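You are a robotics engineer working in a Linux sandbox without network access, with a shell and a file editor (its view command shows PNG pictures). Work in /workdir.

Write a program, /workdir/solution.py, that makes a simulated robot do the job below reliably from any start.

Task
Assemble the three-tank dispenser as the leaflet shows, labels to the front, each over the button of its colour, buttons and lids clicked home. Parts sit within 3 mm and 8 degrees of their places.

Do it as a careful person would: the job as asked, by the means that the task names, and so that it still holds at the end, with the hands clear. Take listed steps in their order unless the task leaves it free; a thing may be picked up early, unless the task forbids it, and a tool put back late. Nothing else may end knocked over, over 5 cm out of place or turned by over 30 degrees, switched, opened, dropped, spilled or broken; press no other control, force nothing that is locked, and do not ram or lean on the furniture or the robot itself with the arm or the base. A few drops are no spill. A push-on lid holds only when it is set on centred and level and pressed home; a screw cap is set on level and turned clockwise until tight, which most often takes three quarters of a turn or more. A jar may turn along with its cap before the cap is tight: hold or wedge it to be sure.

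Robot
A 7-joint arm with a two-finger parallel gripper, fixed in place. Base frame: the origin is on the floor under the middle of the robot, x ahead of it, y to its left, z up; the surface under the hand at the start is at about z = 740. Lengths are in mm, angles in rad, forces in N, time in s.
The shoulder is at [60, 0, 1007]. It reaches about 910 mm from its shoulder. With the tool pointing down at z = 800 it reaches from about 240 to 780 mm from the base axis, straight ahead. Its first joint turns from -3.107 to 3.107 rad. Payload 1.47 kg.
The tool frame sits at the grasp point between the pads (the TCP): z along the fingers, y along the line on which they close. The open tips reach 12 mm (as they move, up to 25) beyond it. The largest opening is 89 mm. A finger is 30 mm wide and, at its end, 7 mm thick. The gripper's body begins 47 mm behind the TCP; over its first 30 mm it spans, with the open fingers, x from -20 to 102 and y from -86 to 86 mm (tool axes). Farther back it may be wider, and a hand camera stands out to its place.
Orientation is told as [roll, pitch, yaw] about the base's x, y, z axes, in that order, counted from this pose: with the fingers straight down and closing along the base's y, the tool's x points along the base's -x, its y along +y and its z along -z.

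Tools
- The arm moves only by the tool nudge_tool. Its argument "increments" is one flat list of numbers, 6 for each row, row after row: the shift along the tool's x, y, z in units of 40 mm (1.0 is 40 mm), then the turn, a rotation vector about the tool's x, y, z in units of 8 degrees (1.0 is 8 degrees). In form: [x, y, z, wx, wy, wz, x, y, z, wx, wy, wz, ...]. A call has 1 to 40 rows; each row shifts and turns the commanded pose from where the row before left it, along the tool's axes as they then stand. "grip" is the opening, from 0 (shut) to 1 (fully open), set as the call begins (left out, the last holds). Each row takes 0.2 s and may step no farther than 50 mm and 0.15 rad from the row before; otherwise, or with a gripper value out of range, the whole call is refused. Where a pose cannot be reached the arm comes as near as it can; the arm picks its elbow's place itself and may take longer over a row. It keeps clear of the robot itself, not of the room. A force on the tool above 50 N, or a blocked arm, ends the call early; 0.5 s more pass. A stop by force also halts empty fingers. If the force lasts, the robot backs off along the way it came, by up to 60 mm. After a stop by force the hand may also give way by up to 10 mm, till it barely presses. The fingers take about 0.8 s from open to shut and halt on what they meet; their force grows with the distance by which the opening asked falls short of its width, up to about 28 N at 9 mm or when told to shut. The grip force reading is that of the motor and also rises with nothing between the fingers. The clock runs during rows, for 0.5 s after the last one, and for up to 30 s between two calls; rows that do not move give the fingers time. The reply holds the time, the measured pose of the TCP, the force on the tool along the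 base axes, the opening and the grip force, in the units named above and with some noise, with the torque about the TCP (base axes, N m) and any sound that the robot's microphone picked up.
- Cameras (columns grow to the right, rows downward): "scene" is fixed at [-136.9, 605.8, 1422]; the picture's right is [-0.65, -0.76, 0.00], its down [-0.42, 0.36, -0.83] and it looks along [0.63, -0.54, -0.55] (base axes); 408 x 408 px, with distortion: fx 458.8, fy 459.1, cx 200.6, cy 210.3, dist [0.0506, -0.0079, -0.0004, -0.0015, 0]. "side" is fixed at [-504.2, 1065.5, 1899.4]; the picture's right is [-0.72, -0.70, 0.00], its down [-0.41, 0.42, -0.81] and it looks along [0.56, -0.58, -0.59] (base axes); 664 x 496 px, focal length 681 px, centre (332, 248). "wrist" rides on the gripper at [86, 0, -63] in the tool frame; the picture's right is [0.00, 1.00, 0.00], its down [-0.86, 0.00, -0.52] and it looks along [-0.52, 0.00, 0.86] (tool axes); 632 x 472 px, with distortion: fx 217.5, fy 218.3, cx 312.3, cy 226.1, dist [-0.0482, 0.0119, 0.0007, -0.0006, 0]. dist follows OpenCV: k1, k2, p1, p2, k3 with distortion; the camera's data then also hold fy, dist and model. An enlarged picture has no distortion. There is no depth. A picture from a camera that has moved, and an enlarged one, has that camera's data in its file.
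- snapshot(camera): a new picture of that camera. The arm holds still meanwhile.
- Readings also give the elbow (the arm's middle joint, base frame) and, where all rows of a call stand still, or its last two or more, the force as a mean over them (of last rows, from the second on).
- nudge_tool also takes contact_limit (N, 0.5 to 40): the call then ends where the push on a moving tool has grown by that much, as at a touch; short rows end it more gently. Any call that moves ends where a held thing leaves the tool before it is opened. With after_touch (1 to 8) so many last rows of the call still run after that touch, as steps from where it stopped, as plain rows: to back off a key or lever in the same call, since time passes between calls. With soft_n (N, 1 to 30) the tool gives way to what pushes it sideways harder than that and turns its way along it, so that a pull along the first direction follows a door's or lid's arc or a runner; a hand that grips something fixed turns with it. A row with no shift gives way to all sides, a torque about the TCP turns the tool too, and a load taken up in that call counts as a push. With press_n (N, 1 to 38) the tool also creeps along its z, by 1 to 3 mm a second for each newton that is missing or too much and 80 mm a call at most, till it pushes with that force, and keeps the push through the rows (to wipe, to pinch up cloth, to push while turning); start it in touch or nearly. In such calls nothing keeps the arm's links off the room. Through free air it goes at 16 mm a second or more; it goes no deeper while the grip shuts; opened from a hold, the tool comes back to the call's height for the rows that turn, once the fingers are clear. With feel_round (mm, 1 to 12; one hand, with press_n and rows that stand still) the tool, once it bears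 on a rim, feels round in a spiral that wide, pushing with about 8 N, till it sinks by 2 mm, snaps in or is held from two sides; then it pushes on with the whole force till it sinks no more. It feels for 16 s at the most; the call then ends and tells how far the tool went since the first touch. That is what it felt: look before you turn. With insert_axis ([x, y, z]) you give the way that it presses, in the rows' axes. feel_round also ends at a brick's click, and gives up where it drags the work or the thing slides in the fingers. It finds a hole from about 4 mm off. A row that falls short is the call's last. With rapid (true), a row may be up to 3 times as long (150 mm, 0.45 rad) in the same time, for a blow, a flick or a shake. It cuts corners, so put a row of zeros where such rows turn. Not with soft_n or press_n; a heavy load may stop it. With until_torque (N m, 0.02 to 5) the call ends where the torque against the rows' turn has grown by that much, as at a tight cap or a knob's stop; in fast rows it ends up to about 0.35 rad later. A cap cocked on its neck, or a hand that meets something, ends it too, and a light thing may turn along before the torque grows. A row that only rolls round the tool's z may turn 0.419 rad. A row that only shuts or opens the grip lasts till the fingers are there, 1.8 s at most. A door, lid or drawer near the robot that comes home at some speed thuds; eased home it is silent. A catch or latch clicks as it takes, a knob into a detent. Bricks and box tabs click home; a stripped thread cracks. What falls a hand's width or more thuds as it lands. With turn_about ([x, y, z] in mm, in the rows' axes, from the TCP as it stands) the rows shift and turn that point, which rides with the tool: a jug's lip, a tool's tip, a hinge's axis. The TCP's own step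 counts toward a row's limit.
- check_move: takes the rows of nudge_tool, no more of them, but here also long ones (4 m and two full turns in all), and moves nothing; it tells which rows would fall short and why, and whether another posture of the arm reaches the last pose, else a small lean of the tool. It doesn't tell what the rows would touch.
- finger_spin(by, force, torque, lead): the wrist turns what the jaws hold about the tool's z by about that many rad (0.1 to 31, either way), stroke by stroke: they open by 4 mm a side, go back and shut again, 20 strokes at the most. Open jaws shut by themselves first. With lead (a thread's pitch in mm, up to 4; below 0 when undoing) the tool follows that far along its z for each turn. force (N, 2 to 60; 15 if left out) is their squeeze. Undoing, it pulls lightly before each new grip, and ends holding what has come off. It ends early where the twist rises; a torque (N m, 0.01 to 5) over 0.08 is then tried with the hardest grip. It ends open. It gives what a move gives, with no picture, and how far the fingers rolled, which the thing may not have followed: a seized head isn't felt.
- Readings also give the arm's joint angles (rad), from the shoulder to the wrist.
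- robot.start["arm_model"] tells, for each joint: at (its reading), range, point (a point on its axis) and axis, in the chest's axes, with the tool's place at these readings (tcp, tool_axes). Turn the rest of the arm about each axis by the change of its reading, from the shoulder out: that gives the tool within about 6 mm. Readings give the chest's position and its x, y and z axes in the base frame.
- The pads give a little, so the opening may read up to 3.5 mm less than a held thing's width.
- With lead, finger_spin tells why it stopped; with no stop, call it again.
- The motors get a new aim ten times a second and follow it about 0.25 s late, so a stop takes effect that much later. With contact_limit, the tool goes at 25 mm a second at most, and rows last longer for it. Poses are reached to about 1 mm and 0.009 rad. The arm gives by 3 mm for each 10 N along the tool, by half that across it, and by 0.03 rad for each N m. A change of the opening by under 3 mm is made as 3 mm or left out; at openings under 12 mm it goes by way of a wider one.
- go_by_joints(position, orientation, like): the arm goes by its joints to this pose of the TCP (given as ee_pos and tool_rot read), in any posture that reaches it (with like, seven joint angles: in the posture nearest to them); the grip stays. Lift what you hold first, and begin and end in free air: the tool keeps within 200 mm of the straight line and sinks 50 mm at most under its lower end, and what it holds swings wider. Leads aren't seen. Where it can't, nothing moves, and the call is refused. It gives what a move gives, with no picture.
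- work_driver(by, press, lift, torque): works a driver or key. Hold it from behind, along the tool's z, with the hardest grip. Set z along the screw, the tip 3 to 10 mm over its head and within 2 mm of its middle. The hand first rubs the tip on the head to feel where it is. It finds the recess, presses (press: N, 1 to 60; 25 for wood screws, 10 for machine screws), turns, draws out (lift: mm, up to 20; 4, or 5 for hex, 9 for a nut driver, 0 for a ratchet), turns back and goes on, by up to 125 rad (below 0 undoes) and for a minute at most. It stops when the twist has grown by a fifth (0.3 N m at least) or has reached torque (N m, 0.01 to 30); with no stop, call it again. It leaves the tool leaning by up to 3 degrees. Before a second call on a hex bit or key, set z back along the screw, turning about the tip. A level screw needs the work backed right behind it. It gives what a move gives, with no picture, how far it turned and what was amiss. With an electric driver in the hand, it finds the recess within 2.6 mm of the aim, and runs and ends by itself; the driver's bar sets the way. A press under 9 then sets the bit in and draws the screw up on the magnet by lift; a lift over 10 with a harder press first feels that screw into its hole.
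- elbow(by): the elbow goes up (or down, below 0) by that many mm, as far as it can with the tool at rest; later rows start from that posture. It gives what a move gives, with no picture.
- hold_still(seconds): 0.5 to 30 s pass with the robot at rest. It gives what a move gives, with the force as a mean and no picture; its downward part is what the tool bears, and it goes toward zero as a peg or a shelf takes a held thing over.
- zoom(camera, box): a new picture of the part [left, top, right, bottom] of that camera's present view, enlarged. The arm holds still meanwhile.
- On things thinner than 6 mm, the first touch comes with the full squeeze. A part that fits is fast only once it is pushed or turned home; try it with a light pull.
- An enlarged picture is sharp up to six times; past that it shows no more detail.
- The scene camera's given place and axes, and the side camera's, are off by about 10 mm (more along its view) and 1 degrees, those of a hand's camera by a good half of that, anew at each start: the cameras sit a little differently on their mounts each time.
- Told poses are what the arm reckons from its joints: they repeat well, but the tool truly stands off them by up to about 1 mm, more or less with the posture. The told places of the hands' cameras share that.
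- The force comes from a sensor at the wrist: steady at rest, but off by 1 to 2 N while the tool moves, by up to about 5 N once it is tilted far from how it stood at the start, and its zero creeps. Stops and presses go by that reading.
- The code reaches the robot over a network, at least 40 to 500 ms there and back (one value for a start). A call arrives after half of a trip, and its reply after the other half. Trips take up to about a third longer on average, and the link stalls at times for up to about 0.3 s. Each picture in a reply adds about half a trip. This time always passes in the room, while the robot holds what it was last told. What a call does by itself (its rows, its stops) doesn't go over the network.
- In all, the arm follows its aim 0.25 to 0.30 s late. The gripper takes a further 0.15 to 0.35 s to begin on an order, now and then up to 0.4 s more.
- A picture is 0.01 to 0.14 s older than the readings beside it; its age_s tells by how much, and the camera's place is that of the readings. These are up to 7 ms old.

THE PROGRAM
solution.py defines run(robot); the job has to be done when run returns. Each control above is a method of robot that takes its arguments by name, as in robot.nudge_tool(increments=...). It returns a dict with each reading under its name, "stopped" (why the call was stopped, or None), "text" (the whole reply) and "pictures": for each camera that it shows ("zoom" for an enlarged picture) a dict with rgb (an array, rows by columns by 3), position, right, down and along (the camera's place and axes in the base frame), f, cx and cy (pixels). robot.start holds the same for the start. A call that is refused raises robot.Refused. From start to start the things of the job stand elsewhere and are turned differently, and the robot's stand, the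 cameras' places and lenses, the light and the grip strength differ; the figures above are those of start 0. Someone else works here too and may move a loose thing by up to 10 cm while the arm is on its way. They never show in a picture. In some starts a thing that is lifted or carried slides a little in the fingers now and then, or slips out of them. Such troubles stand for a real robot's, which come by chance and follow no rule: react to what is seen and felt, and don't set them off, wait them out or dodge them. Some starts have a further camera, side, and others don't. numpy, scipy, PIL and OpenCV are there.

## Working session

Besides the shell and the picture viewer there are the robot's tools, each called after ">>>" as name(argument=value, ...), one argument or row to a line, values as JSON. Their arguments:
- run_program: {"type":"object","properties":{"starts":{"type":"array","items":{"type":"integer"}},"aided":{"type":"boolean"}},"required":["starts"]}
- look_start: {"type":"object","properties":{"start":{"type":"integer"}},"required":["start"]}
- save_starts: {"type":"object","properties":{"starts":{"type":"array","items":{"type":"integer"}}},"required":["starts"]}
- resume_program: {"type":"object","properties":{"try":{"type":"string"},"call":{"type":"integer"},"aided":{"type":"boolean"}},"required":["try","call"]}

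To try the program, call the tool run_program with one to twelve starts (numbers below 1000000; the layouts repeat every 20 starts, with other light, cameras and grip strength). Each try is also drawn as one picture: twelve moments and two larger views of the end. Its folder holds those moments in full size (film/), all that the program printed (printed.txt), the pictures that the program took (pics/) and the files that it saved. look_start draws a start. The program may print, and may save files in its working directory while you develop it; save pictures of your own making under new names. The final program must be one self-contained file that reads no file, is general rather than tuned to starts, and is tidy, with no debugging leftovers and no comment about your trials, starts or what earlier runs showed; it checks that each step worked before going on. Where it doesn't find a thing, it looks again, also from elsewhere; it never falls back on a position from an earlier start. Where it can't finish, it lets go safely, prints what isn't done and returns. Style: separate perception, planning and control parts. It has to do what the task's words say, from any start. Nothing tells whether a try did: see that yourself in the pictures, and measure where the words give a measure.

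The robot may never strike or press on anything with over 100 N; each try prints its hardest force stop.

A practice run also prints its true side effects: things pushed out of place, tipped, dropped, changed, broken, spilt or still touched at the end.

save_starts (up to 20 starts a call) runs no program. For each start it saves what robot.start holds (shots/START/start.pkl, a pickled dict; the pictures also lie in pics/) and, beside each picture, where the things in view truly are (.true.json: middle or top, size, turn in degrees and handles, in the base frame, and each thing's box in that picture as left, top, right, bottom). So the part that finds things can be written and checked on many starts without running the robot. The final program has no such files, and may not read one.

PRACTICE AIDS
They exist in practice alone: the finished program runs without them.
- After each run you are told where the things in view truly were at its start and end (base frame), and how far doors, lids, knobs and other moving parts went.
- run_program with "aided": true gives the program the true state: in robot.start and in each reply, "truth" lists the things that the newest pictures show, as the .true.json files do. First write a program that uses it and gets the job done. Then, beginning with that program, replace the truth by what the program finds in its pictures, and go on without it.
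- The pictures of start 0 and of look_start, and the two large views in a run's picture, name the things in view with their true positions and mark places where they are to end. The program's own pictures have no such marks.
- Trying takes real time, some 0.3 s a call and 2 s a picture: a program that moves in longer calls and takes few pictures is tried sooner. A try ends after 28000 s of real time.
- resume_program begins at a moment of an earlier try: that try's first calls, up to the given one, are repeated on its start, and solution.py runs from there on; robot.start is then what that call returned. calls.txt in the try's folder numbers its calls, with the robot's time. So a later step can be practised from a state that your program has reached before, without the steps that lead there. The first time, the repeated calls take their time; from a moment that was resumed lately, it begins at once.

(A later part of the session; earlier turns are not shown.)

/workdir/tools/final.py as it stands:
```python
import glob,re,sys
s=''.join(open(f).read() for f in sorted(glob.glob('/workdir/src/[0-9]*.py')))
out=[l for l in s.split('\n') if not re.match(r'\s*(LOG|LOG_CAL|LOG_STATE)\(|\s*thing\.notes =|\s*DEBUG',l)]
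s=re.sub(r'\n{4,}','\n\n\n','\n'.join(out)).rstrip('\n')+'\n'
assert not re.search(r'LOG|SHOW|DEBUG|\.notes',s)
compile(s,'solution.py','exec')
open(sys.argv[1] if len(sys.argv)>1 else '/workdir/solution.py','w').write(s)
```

```bash
cd /workdir && python3 tools/final.py && cp solution.py /tmp/final.py && python3 /tmp/u.py; awk 'length>110 {print NR": "$0}' solution.py; sed -n '/^class Handling/,/^def seat_of/p' solution.py; sed -n '/def untangle/,/def travel_with/p' solution.py; tail -45 solution.py; md5sum solution.py; cat tools/ok.py | head -30
```

```text
unused def run
undefined set()
unused attrs set()
class Handling:
    """How a kind of part is held and put in. Places are in the part's or the housing's axes."""
    width: float     # between the pads
    tips: float      # height of the lowest finger corner over the part's base
    middle: tuple    # x and z of the point at which the pads bear
    yaws: tuple      # the hand's possible turns about the part, in degrees
    seat: tuple      # x and z of the part's place in the housing
    entry: tuple     # x and z from the seat: two free stops on the way in
    rim: float       # how far before the seat a part that misses is stopped
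    press: tuple     # the opening, and x and z of the finger tips, for pressing it home
    across: tuple    # the width, and x and z of the pads, for taking it when it has fallen over
    clicks: bool = False
    push: float = 41.0     # the hardest push on it
    caught: float = 0.55   # how far before the seat it may be let go, as a part of rim

    @property
    def way(self):
        """The direction in which the part goes home at last."""
        return np.array([1.0, 0.0, 0.0]) if self.entry[-1][0] else -UP


ANY_YAW = tuple(range(-165, 181, 15))
HANDLING = {
    "tray": Handling(width=14, tips=3, middle=(-65, 13), yaws=(0, 180), seat=(-19.6, PLATE_TOP),
                     entry=((-100, 13), (-5, 12)), rim=7, press=(0, -90, 8), across=()),
    "button": Handling(width=26, tips=3, middle=(-7, 13), yaws=(0, 180), seat=(-46, 71),
                       entry=((-24, 0), (-17, 0)), rim=12, press=(0, -25, 4), across=(26, 0, 13),
                       clicks=True),
    "valve": Handling(width=12, tips=43, middle=(0, 51), yaws=ANY_YAW, seat=(0, 68),
                      entry=((0, 50), (0, 35)), rim=30, press=(0, 0, 60), across=(36, 0, 36)),
    "ring": Handling(width=32, tips=1, middle=(0, 4), yaws=ANY_YAW, seat=(0, 110),
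                     entry=((0, 33), (0, 23)), rim=18, press=(17, 0, 8), across=(32, 0, 4),
                     push=19.0, caught=0.76),
    "tank": Handling(width=50, tips=65, middle=(0, 77), yaws=(0, 90, -90, 180), seat=(0, 118),
                     entry=((0, 37), (0, 15)), rim=10, press=(39, 0, 90), across=(50, 0, 65)),
    "lid": Handling(width=17.5, tips=12, middle=(0, 19), yaws=ANY_YAW, seat=(0, 201),
                    entry=((0, 22), (0, 12)), rim=7, press=(0, 0, 25), across=(51, 0, 9), clicks=True)}
BUTTON_LENGTHWISE = replace(HANDLING["button"], width=32, middle=(6, 13), yaws=(90, -90))


def seat_of(kind, bay, housing):
    def untangle(self):
        """Brings the arm back to its plain posture, at a place where that hardly moves the hand."""
        arm = self.arm
        postures = self.kinematics.plain_postures(heading(self.scene.table.axes), arm.angles)
        for posture in () if arm.wrist_flipped else postures:
            pose = self.kinematics.pose_at(posture)
            if self.planner.room_at(pose, arm.gap) >= 40 and self.glide(pose):
                with contextlib.suppress(NoWay):
                    return arm.swing(pose, posture)
        return self.unwind()

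    def unwind(self):
        """Brings the arm to its plain posture by the joints, from wherever it is."""
        arm, chance = self.arm, np.random.default_rng(0)
        for _ in range(4):
            with contextlib.suppress(NoWay):
                self.rise(FREE_AIR + 110)
            with contextlib.suppress(NoWay):
                way = self.planner.joint_way(arm.angles, self.points(), chance)
                for posture in way:
                    arm.swing(self.kinematics.pose_at(posture), posture)
                if way and not arm.wrist_flipped:
                    return

    def travel(self, goal, then=()):
        """Goes to a pose; an empty hand does so by way of the plain posture if that helps."""
        elbow_askew = abs(self.arm.angles[2]) > 1.0 and apart(self.arm.pose, goal) > 170
        if not self.held and (elbow_askew or self.arm.wrist_flipped):
            self.untangle()
        if self.glide(goal, then):
            return
        if not self.held and np.isfinite(self.kinematics.costs([goal])[0]):
            self.untangle()
            if self.glide(goal, then):
                return
        raise NoWay("there is no clear way")

    def travel_with(self, goal, gap, then):
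    def next_step(self):
        """The first step of the leaflet that is not done, can be done and has not been given up."""
        for kind, bay in STEPS:
            ready = kind not in RESTS_ON or (RESTS_ON[kind], bay) in self.done
            if ready and (kind, bay) not in self.done and self.failures[kind, bay] < ATTEMPTS:
                return kind, bay
        return None

    def work(self):
        """Goes through the steps. After a mishap it frees the hand and takes the step up again."""
        while step := self.next_step():
            try:
                if step not in self.scene.fitted:
                    self.install(*step)
                self.confirm(*step)
                self.done.add(step)
            except MISHAPS as trouble:
                self.failures[step] += ATTEMPTS / 2 if isinstance(trouble, Missing) else 1
                self.stale |= not isinstance(trouble, NoWay)
                self.recover()

    def assemble(self):
        """Does all the steps; then tries again what is left, and looks at each part with nothing on it."""
        self.work()
        self.failures = {step: min(count, ATTEMPTS - 3) for step, count in self.failures.items()}
        self.done = {(kind, bay) for kind, bay in self.done if kind in RESTS_ON.values()}
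        self.work()


def run(robot):
    try:
        job = Assembler(robot)
    except MISHAPS as trouble:
        print("Nothing is done: the table was not found.", trouble)
        return
    try:
        job.get_bearings()
        job.assemble()
    except MISHAPS as trouble:
        print("Stopped:", trouble)
    finally:
        job.recover()
    missing = [kind if kind == "tray" else f"{BAY_NAMES[bay]} {kind}" for kind, bay in STEPS
               if (kind, bay) not in job.done]
    print("Not done: " + ", ".join(missing) if missing else "The dispenser is assembled.")
45aca09c6593a4b4f9dff372e82f223d  solution.py
# checks the "truly, at the end" line pasted on stdin is not needed: reads film/printed instead
import sys
for r in sys.argv[1:]: print(r, open(r+'/printed.txt').read().strip()[-150:])
```

>>> run_program(
  starts=[40,41,42,43,44,45],
)

```text
start 40: the program ran to its end; ended at 1094 s after 643 calls; force stops 0; side effects: none; picture: runs/032_start40/film.png
truly, at the start (base frame, mm): drip tray middle [389.0, 252.0, 752.0], turned -90.0 degrees; valve middle [565.0, -281.0, 770.0], turned -42.0 degrees; seal ring middle [609.0, 182.0, 744.0], turned -131.0 degrees; green label tank middle [624.0, 260.0, 785.0], turned -110.0 degrees; valve middle [444.0, -61.0, 770.0], turned -110.0 degrees; seal ring middle [650.0, 98.0, 744.0], turned -12.0 degrees; yellow label tank middle [508.0, 134.0, 785.0], turned -65.0 degrees; valve middle [359.0, -106.0, 770.0], turned 176.0 degrees; seal ring middle [433.0, 106.0, 744.0], turned 165.0 degrees; pink label tank middle [541.0, 374.0, 785.0], turned -121.0 degrees; green push button middle [387.0, -326.0, 753.0], turned -69.0 degrees; tank lid middle [385.0, -176.0, 752.0],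 turned -136.0 degrees; yellow push button middle [443.0, -313.0, 753.0], turned -86.0 degrees; tank lid middle [492.0, -243.0, 752.0], turned -107.0 degrees; pink push button middle [422.0, -247.0, 753.0], turned -103.0 degrees; tank lid middle [439.0, -429.0, 752.0], turned 105.0 degrees
truly, at the end (base frame, mm): drip tray middle [516.0, -55.0, 757.0], turned -90.0 degrees; valve middle [550.0, 26.0, 838.0], turned 11.0 degrees; seal ring middle [549.0, -56.0, 854.0], turned 125.0 degrees; green label tank middle [550.0, 26.0, 903.0], turned -91.0 degrees; valve middle [549.0, -56.0, 838.0], turned 125.0 degrees; seal ring middle [550.0, 26.0, 854.0], turned 4.0 degrees; yellow label tank middle [550.0, -55.0, 903.0], turned -90.0 degrees; valve middle [550.0, -134.0, 838.0], turned -101.0 degrees; seal ring middle [550.0, -134.0, 854.0], turned 164.0 degrees; pink label tank middle [551.0, -134.0, 903.0], turned -90.0 degrees; green push button middle [510.0, 25.0, 824.0], turned -90.0 degrees; tank lid middle [550.0, -55.0, 954.0], turned 180.0 degrees; yellow push button middle [510.0, -55.0, 824.0], turned -90.0 degrees; tank lid middle [551.0, -134.0, 954.0], turned 180.0 degrees; pink push button middle [510.0, -135.0, 824.0], turned -90.0 degrees; tank lid middle [550.0, 26.0, 954.0], turned 179.0 degrees
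The dispenser is assembled.

start 41: the program ran to its end; ended at 1337 s after 711 calls; force stops 0; side effects: none; picture: runs/032_start41/film.png
truly, at the start (base frame, mm): drip tray middle [465.0, 166.0, 752.0], turned -123.0 degrees; valve middle [486.0, -112.0, 770.0], turned 154.0 degrees; seal ring middle [740.0, 1.0, 744.0], turned 137.0 degrees; green label tank middle [661.0, 223.0, 785.0], turned -108.0 degrees; valve middle [619.0, -279.0, 770.0], turned 161.0 degrees; seal ring middle [729.0, 81.0, 744.0], turned 6.0 degrees; yellow label tank middle [618.0, 123.0, 785.0], turned -77.0 degrees; valve middle [678.0, -90.0, 770.0], turned -132.0 degrees; seal ring middle [523.0, 344.0, 744.0], turned -175.0 degrees; pink label tank middle [596.0, 339.0, 785.0], turned 62.0 degrees; green push button middle [465.0, -384.0, 753.0], turned -86.0 degrees; tank lid middle [498.0, -238.0, 752.0], turned -98.0 degrees; yellow push button middle [388.0, -316.0, 753.0], turned -85.0 degrees; tank lid middle [529.0, -337.0, 752.0], turned -104.0 degrees; pink push button middle [428.0, -257.0, 753.0], turned -66.0 degrees; tank lid middle [559.0, -420.0, 752.0], turned -118.0 degrees
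truly, at the end (base frame, mm): drip tray middle [566.0, -56.0, 757.0], turned -90.0 degrees; valve middle [600.0, 25.0, 838.0], turned -11.0 degrees; seal ring middle [600.0, -136.0, 854.0], turned 77.0 degrees; green label tank middle [601.0, 25.0, 903.0], turned -90.0 degrees; valve middle [600.0, -56.0, 838.0], turned 147.0 degrees; seal ring middle [600.0, -56.0, 854.0], turned 51.0 degrees; yellow label tank middle [601.0, -56.0, 903.0], turned -90.0 degrees; valve middle [600.0, -136.0, 838.0], turned -125.0 degrees; seal ring middle [600.0, 26.0, 854.0], turned -173.0 degrees; pink label tank middle [601.0, -136.0, 903.0], turned -91.0 degrees; green push button middle [560.0, 25.0, 824.0], turned -90.0 degrees; tank lid middle [601.0, -56.0, 954.0], turned -90.0 degrees; yellow push button middle [560.0, -55.0, 824.0], turned -90.0 degrees; tank lid middle [601.0, 25.0, 954.0], turned 0.0 degrees; pink push button middle [560.0, -135.0, 824.0], turned -90.0 degrees; tank lid middle [601.0, -136.0, 954.0], turned 179.0 degrees
The dispenser is assembled.

start 42: the program ran to its end; ended at 1407 s after 862 calls; force stops 0; side effects: none; picture: runs/032_start42/film.png
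truly, at the start (base frame, mm): drip tray middle [307.0, 252.0, 752.0], turned -59.0 degrees; valve middle [315.0, -27.0, 770.0], turned 100.0 degrees; seal ring middle [577.0, -86.0, 744.0], turned 58.0 degrees; green label tank middle [584.0, 242.0, 785.0], turned -65.0 degrees; valve middle [570.0, -169.0, 770.0], turned -135.0 degrees; seal ring middle [588.0, 92.0, 744.0], turned -34.0 degrees; yellow label tank middle [500.0, 160.0, 785.0], turned -101.0 degrees; valve middle [442.0, -432.0, 770.0], turned 145.0 degrees; seal ring middle [562.0, 28.0, 744.0], turned 58.0 degrees; pink label tank middle [519.0, 337.0, 785.0], turned 105.0 degrees; green push button middle [252.0, -317.0, 753.0], turned -89.0 degrees; tank lid middle [345.0, -246.0, 752.0], turned -162.0 degrees; yellow push button middle [242.0, -372.0, 753.0], turned -103.0 degrees; tank lid middle [431.0, -336.0, 752.0], turned -80.0 degrees; pink push button middle [311.0, -310.0, 753.0], turned -94.0 degrees; tank lid middle [337.0, -374.0, 752.0], turned -76.0 degrees
truly, at the end (base frame, mm): drip tray middle [416.0, -56.0, 757.0], turned -90.0 degrees; valve middle [450.0, 25.0, 838.0], turned 160.0 degrees; seal ring middle [472.0, -50.0, 853.0], turned -90.0 degrees; green label tank middle [451.0, 24.0, 903.0], turned -90.0 degrees; valve middle [449.0, -135.0, 838.0], turned -30.0 degrees; seal ring middle [449.0, -54.0, 854.0], turned -76.0 degrees; yellow label tank middle [451.0, 170.0, 785.0], turned -90.0 degrees; valve middle [450.0, -55.0, 838.0], turned -167.0 degrees; seal ring middle [450.0, 25.0, 854.0], turned -55.0 degrees; pink label tank middle [519.0, 337.0, 785.0], turned 105.0 degrees; green push button middle [410.0, 25.0, 824.0], turned -90.0 degrees; tank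 lid middle [451.0, 24.0, 954.0], turned -90.0 degrees; yellow push button middle [410.0, -55.0, 824.0], turned -90.0 degrees; tank lid middle [431.0, -336.0, 752.0], turned -80.0 degrees; pink push button middle [410.0, -135.0, 824.0], turned -90.0 degrees; tank lid middle [337.0, -374.0, 752.0], turned -76.0 degrees
Not done: right ring, middle tank, right tank, middle lid, right lid

start 43: the program ran to its end; ended at 1219 s after 788 calls; force stops 0; side effects: none; picture: runs/032_start43/film.png
truly, at the start (base frame, mm): drip tray middle [417.0, 374.0, 752.0], turned 67.0 degrees; valve middle [516.0, -446.0, 770.0], turned 100.0 degrees; seal ring middle [358.0, 148.0, 744.0], turned -113.0 degrees; green label tank middle [558.0, 286.0, 785.0], turned -84.0 degrees; valve middle [384.0, 54.0, 770.0], turned -15.0 degrees; seal ring middle [677.0, 201.0, 744.0], turned -118.0 degrees; yellow label tank middle [543.0, 195.0, 785.0], turned 70.0 degrees; valve middle [564.0, -291.0, 770.0], turned 11.0 degrees; seal ring middle [670.0, 279.0, 744.0], turned 148.0 degrees; pink label tank middle [647.0, 390.0, 785.0], turned 152.0 degrees; green push button middle [445.0, -209.0, 753.0], turned -95.0 degrees; tank lid middle [549.0, -219.0, 752.0], turned -126.0 degrees; yellow push button middle [347.0, -343.0, 753.0], turned -107.0 degrees; tank lid middle [447.0, -300.0, 752.0], turned -65.0 degrees; pink push button middle [345.0, -235.0, 753.0], turned -114.0 degrees; tank lid middle [408.0, -411.0, 752.0], turned -102.0 degrees
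truly, at the end (base frame, mm): drip tray middle [516.0, -4.0, 757.0], turned -90.0 degrees; valve middle [549.0, 75.0, 838.0], turned 168.0 degrees; seal ring middle [549.0, 76.0, 854.0], turned -98.0 degrees; green label tank middle [550.0, 75.0, 903.0], turned -90.0 degrees; valve middle [550.0, -4.0, 838.0], turned -14.0 degrees; seal ring middle [549.0, -85.0, 854.0], turned -163.0 degrees; yellow label tank middle [550.0, -5.0, 903.0], turned -89.0 degrees; valve middle [550.0, -85.0, 838.0], turned 33.0 degrees; seal ring middle [550.0, -4.0, 854.0], turned 101.0 degrees; pink label tank middle [550.0, -85.0, 903.0], turned -91.0 degrees; green push button middle [510.0, 75.0, 824.0], turned -90.0 degrees; tank lid middle [550.0, -85.0, 954.0], turned 179.0 degrees; yellow push button middle [510.0, -5.0, 824.0], turned -90.0 degrees; tank lid middle [550.0, -5.0, 954.0], turned -89.0 degrees; pink push button middle [510.0, -85.0, 824.0], turned 87.0 degrees; tank lid middle [550.0, 75.0, 954.0], turned 0.0 degrees
The dispenser is assembled.

start 44: the program ran to its end; ended at 1108 s after 695 calls; force stops 0; side effects: none; picture: runs/032_start44/film.png
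truly, at the start (base frame, mm): drip tray middle [458.0, 247.0, 752.0], turned -114.0 degrees; valve middle [710.0, -110.0, 770.0], turned -68.0 degrees; seal ring middle [425.0, 36.0, 744.0], turned 145.0 degrees; green label tank middle [670.0, 307.0, 785.0], turned 66.0 degrees; valve middle [604.0, -222.0, 770.0], turned -150.0 degrees; seal ring middle [688.0, 55.0, 744.0], turned 148.0 degrees; yellow label tank middle [612.0, 214.0, 785.0], turned -61.0 degrees; valve middle [468.0, -47.0, 770.0], turned -163.0 degrees; seal ring middle [520.0, 423.0, 744.0], turned 50.0 degrees; pink label tank middle [728.0, 392.0, 785.0], turned 94.0 degrees; green push button middle [406.0, -157.0, 753.0], turned -109.0 degrees; tank lid middle [480.0, -221.0, 752.0], turned -71.0 degrees; yellow push button middle [402.0, -264.0, 753.0], turned -60.0 degrees; tank lid middle [483.0, -303.0, 752.0], turned -104.0 degrees; pink push button middle [388.0, -211.0, 753.0], turned -85.0 degrees; tank lid middle [601.0, -342.0, 752.0], turned 51.0 degrees
truly, at the end (base frame, mm): drip tray middle [566.0, -5.0, 757.0], turned -90.0 degrees; valve middle [600.0, -85.0, 838.0], turned -169.0 degrees; seal ring middle [601.0, 75.0, 854.0], turned 174.0 degrees; green label tank middle [601.0, 75.0, 903.0], turned -90.0 degrees; valve middle [601.0, -5.0, 838.0], turned -167.0 degrees; seal ring middle [600.0, -85.0, 854.0], turned 90.0 degrees; yellow label tank middle [601.0, -6.0, 903.0], turned -90.0 degrees; valve middle [601.0, 75.0, 838.0], turned 56.0 degrees; seal ring middle [600.0, -5.0, 854.0], turned -25.0 degrees; pink label tank middle [601.0, -85.0, 903.0], turned -90.0 degrees; green push button middle [560.0, 75.0, 824.0], turned -90.0 degrees; tank lid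 middle [601.0, 75.0, 954.0], turned 0.0 degrees; yellow push button middle [560.0, -5.0, 824.0], turned -90.0 degrees; tank lid middle [601.0, -6.0, 954.0], turned -91.0 degrees; pink push button middle [560.0, -85.0, 824.0], turned -90.0 degrees; tank lid middle [601.0, -85.0, 954.0], turned 0.0 degrees
The dispenser is assembled.

start 45: the program ran to its end; ended at 971 s after 621 calls; force stops 0; side effects: none; picture: runs/032_start45/film.png
truly, at the start (base frame, mm): drip tray middle [440.0, 338.0, 752.0], turned 74.0 degrees; valve middle [404.0, 6.0, 770.0], turned 71.0 degrees; seal ring middle [685.0, 2.0, 744.0], turned -43.0 degrees; green label tank middle [675.0, 193.0, 785.0], turned -72.0 degrees; valve middle [540.0, -265.0, 770.0], turned 160.0 degrees; seal ring middle [653.0, 76.0, 744.0], turned 38.0 degrees; yellow label tank middle [589.0, 194.0, 785.0], turned -104.0 degrees; valve middle [666.0, -146.0, 770.0], turned 92.0 degrees; seal ring middle [397.0, 90.0, 744.0], turned -59.0 degrees; pink label tank middle [571.0, 385.0, 785.0], turned -12.0 degrees; green push button middle [415.0, -314.0, 753.0], turned -118.0 degrees; tank lid middle [363.0, -181.0, 752.0], turned -81.0 degrees; yellow push button middle [392.0, -390.0, 753.0], turned -81.0 degrees; tank lid middle [510.0, -353.0, 752.0], turned -17.0 degrees; pink push button middle [334.0, -252.0, 753.0], turned -96.0 degrees; tank lid middle [410.0, -466.0, 752.0], turned -48.0 degrees
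truly, at the end (base frame, mm): drip tray middle [516.0, -55.0, 757.0], turned -90.0 degrees; valve middle [550.0, -56.0, 838.0], turned 34.0 degrees; seal ring middle [550.0, -135.0, 854.0], turned -105.0 degrees; green label tank middle [550.0, 24.0, 903.0], turned -90.0 degrees; valve middle [550.0, 24.0, 838.0], turned -144.0 degrees; seal ring middle [549.0, 24.0, 854.0], turned 68.0 degrees; yellow label tank middle [550.0, -56.0, 903.0], turned -90.0 degrees; valve middle [550.0, -135.0, 838.0], turned 46.0 degrees; seal ring middle [549.0, -56.0, 854.0], turned -104.0 degrees; pink label tank middle [550.0, -135.0, 903.0], turned -90.0 degrees; green push button middle [510.0, 25.0, 824.0], turned -90.0 degrees; tank lid middle [550.0, 25.0, 954.0], turned 0.0 degrees; yellow push button middle [510.0, -55.0, 824.0], turned -90.0 degrees; tank lid middle [550.0, -56.0, 954.0], turned 0.0 degrees; pink push button middle [510.0, -135.0, 824.0], turned -90.0 degrees; tank lid middle [550.0, -135.0, 954.0], turned -91.0 degrees
The dispenser is assembled.
```

```bash
cd /workdir; md5sum solution.py; ls runs/032_start42 | head; ls runs/032_start42/pics | wc -l; ls runs/032_start42/film; head -5 runs/032_start42/calls.txt; grep -v -E "zoom|check_move|snapshot|nudge_tool$" runs/032_start42/calls.txt | head -30
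```

```text
45aca09c6593a4b4f9dff372e82f223d  solution.py
calls.txt
film
film.png
pics
printed.txt
solution.py
444
00_0s.png
01_44s.png
02_105s.png
03_159s.png
04_223s.png
05_335s.png
06_466s.png
07_641s.png
08_884s.png
09_1032s.png
10_1206s.png
11_1407s.png
1 1.0 s nudge_tool
2 1.1 s check_move
3 7.4 s nudge_tool
4 7.5 s zoom
5 7.6 s zoom
24 31.1 s elbow
25 34.0 s go_by_joints
77 136.7 s go_by_joints
348 567.5 s elbow
349 570.2 s go_by_joints
447 706.1 s elbow
448 708.9 s go_by_joints
480 781.8 s go_by_joints
528 879.1 s go_by_joints
739 1205.9 s go_by_joints
762 1233.7 s elbow
765 1237.9 s elbow
766 1240.7 s go_by_joints
858 1402.0 s go_by_joints
```

View /workdir/runs/032_start42/film.png

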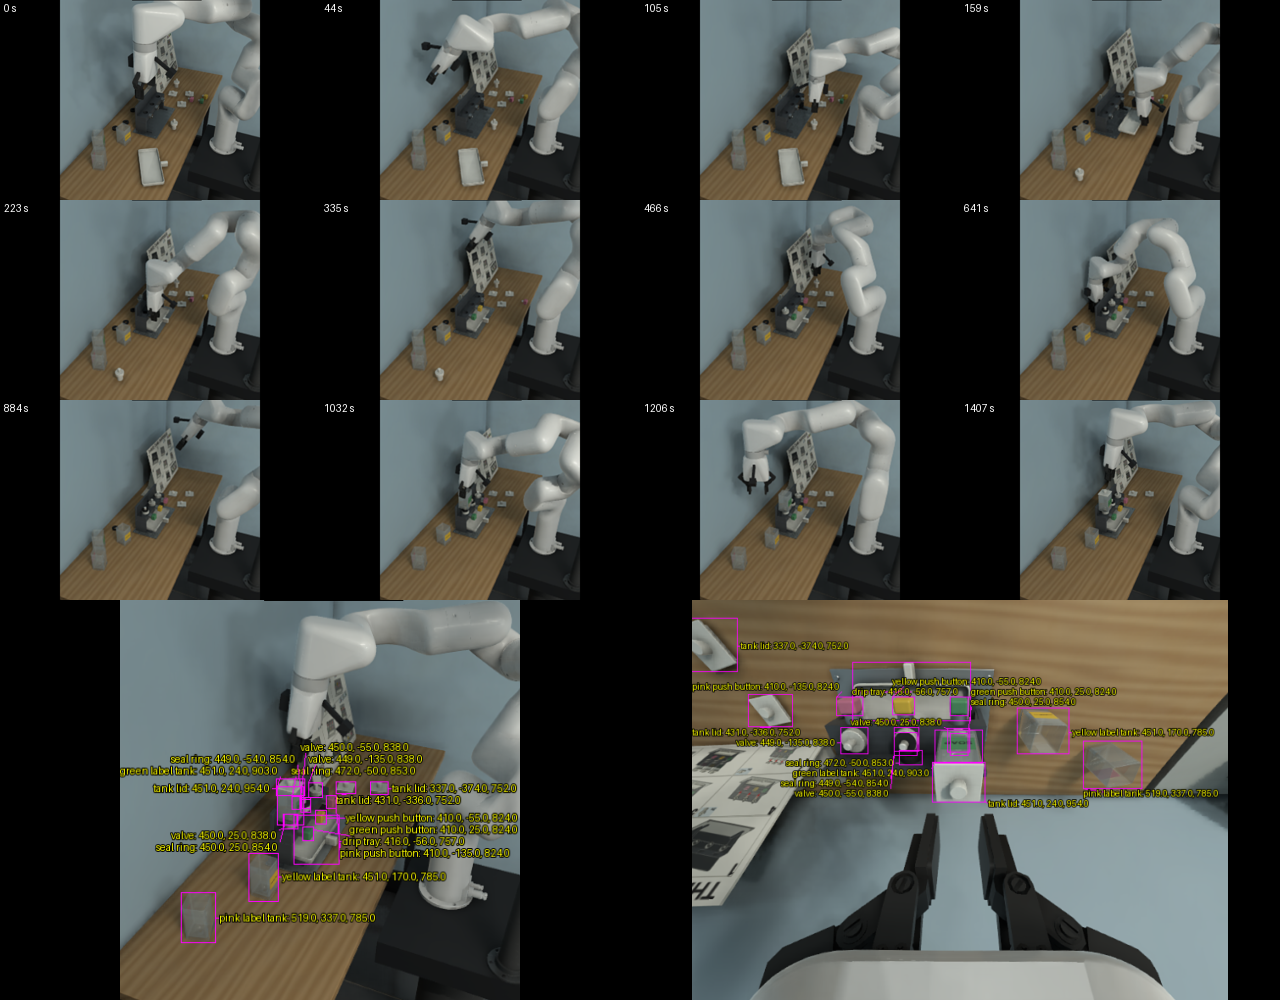

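```bash
cd /workdir; ls runs/032_start42; cat runs/032_start42/printed.txt | tail -30; wc -l runs/032_start42/calls.txt; wc -l src/*
```

```text
calls.txt
film
film.png
pics
printed.txt
solution.py
Not done: right ring, middle tank, right tank, middle lid, right lid
862 runs/032_start42/calls.txt
    22 src/00_head.py
   139 src/10_geometry.py
   124 src/20_shapes.py
   318 src/30_vision.py
   450 src/40_scene.py
   611 src/50_planning.py
   193 src/60_control.py
   256 src/65_worker.py
   438 src/70_job.py
  2551 total
```

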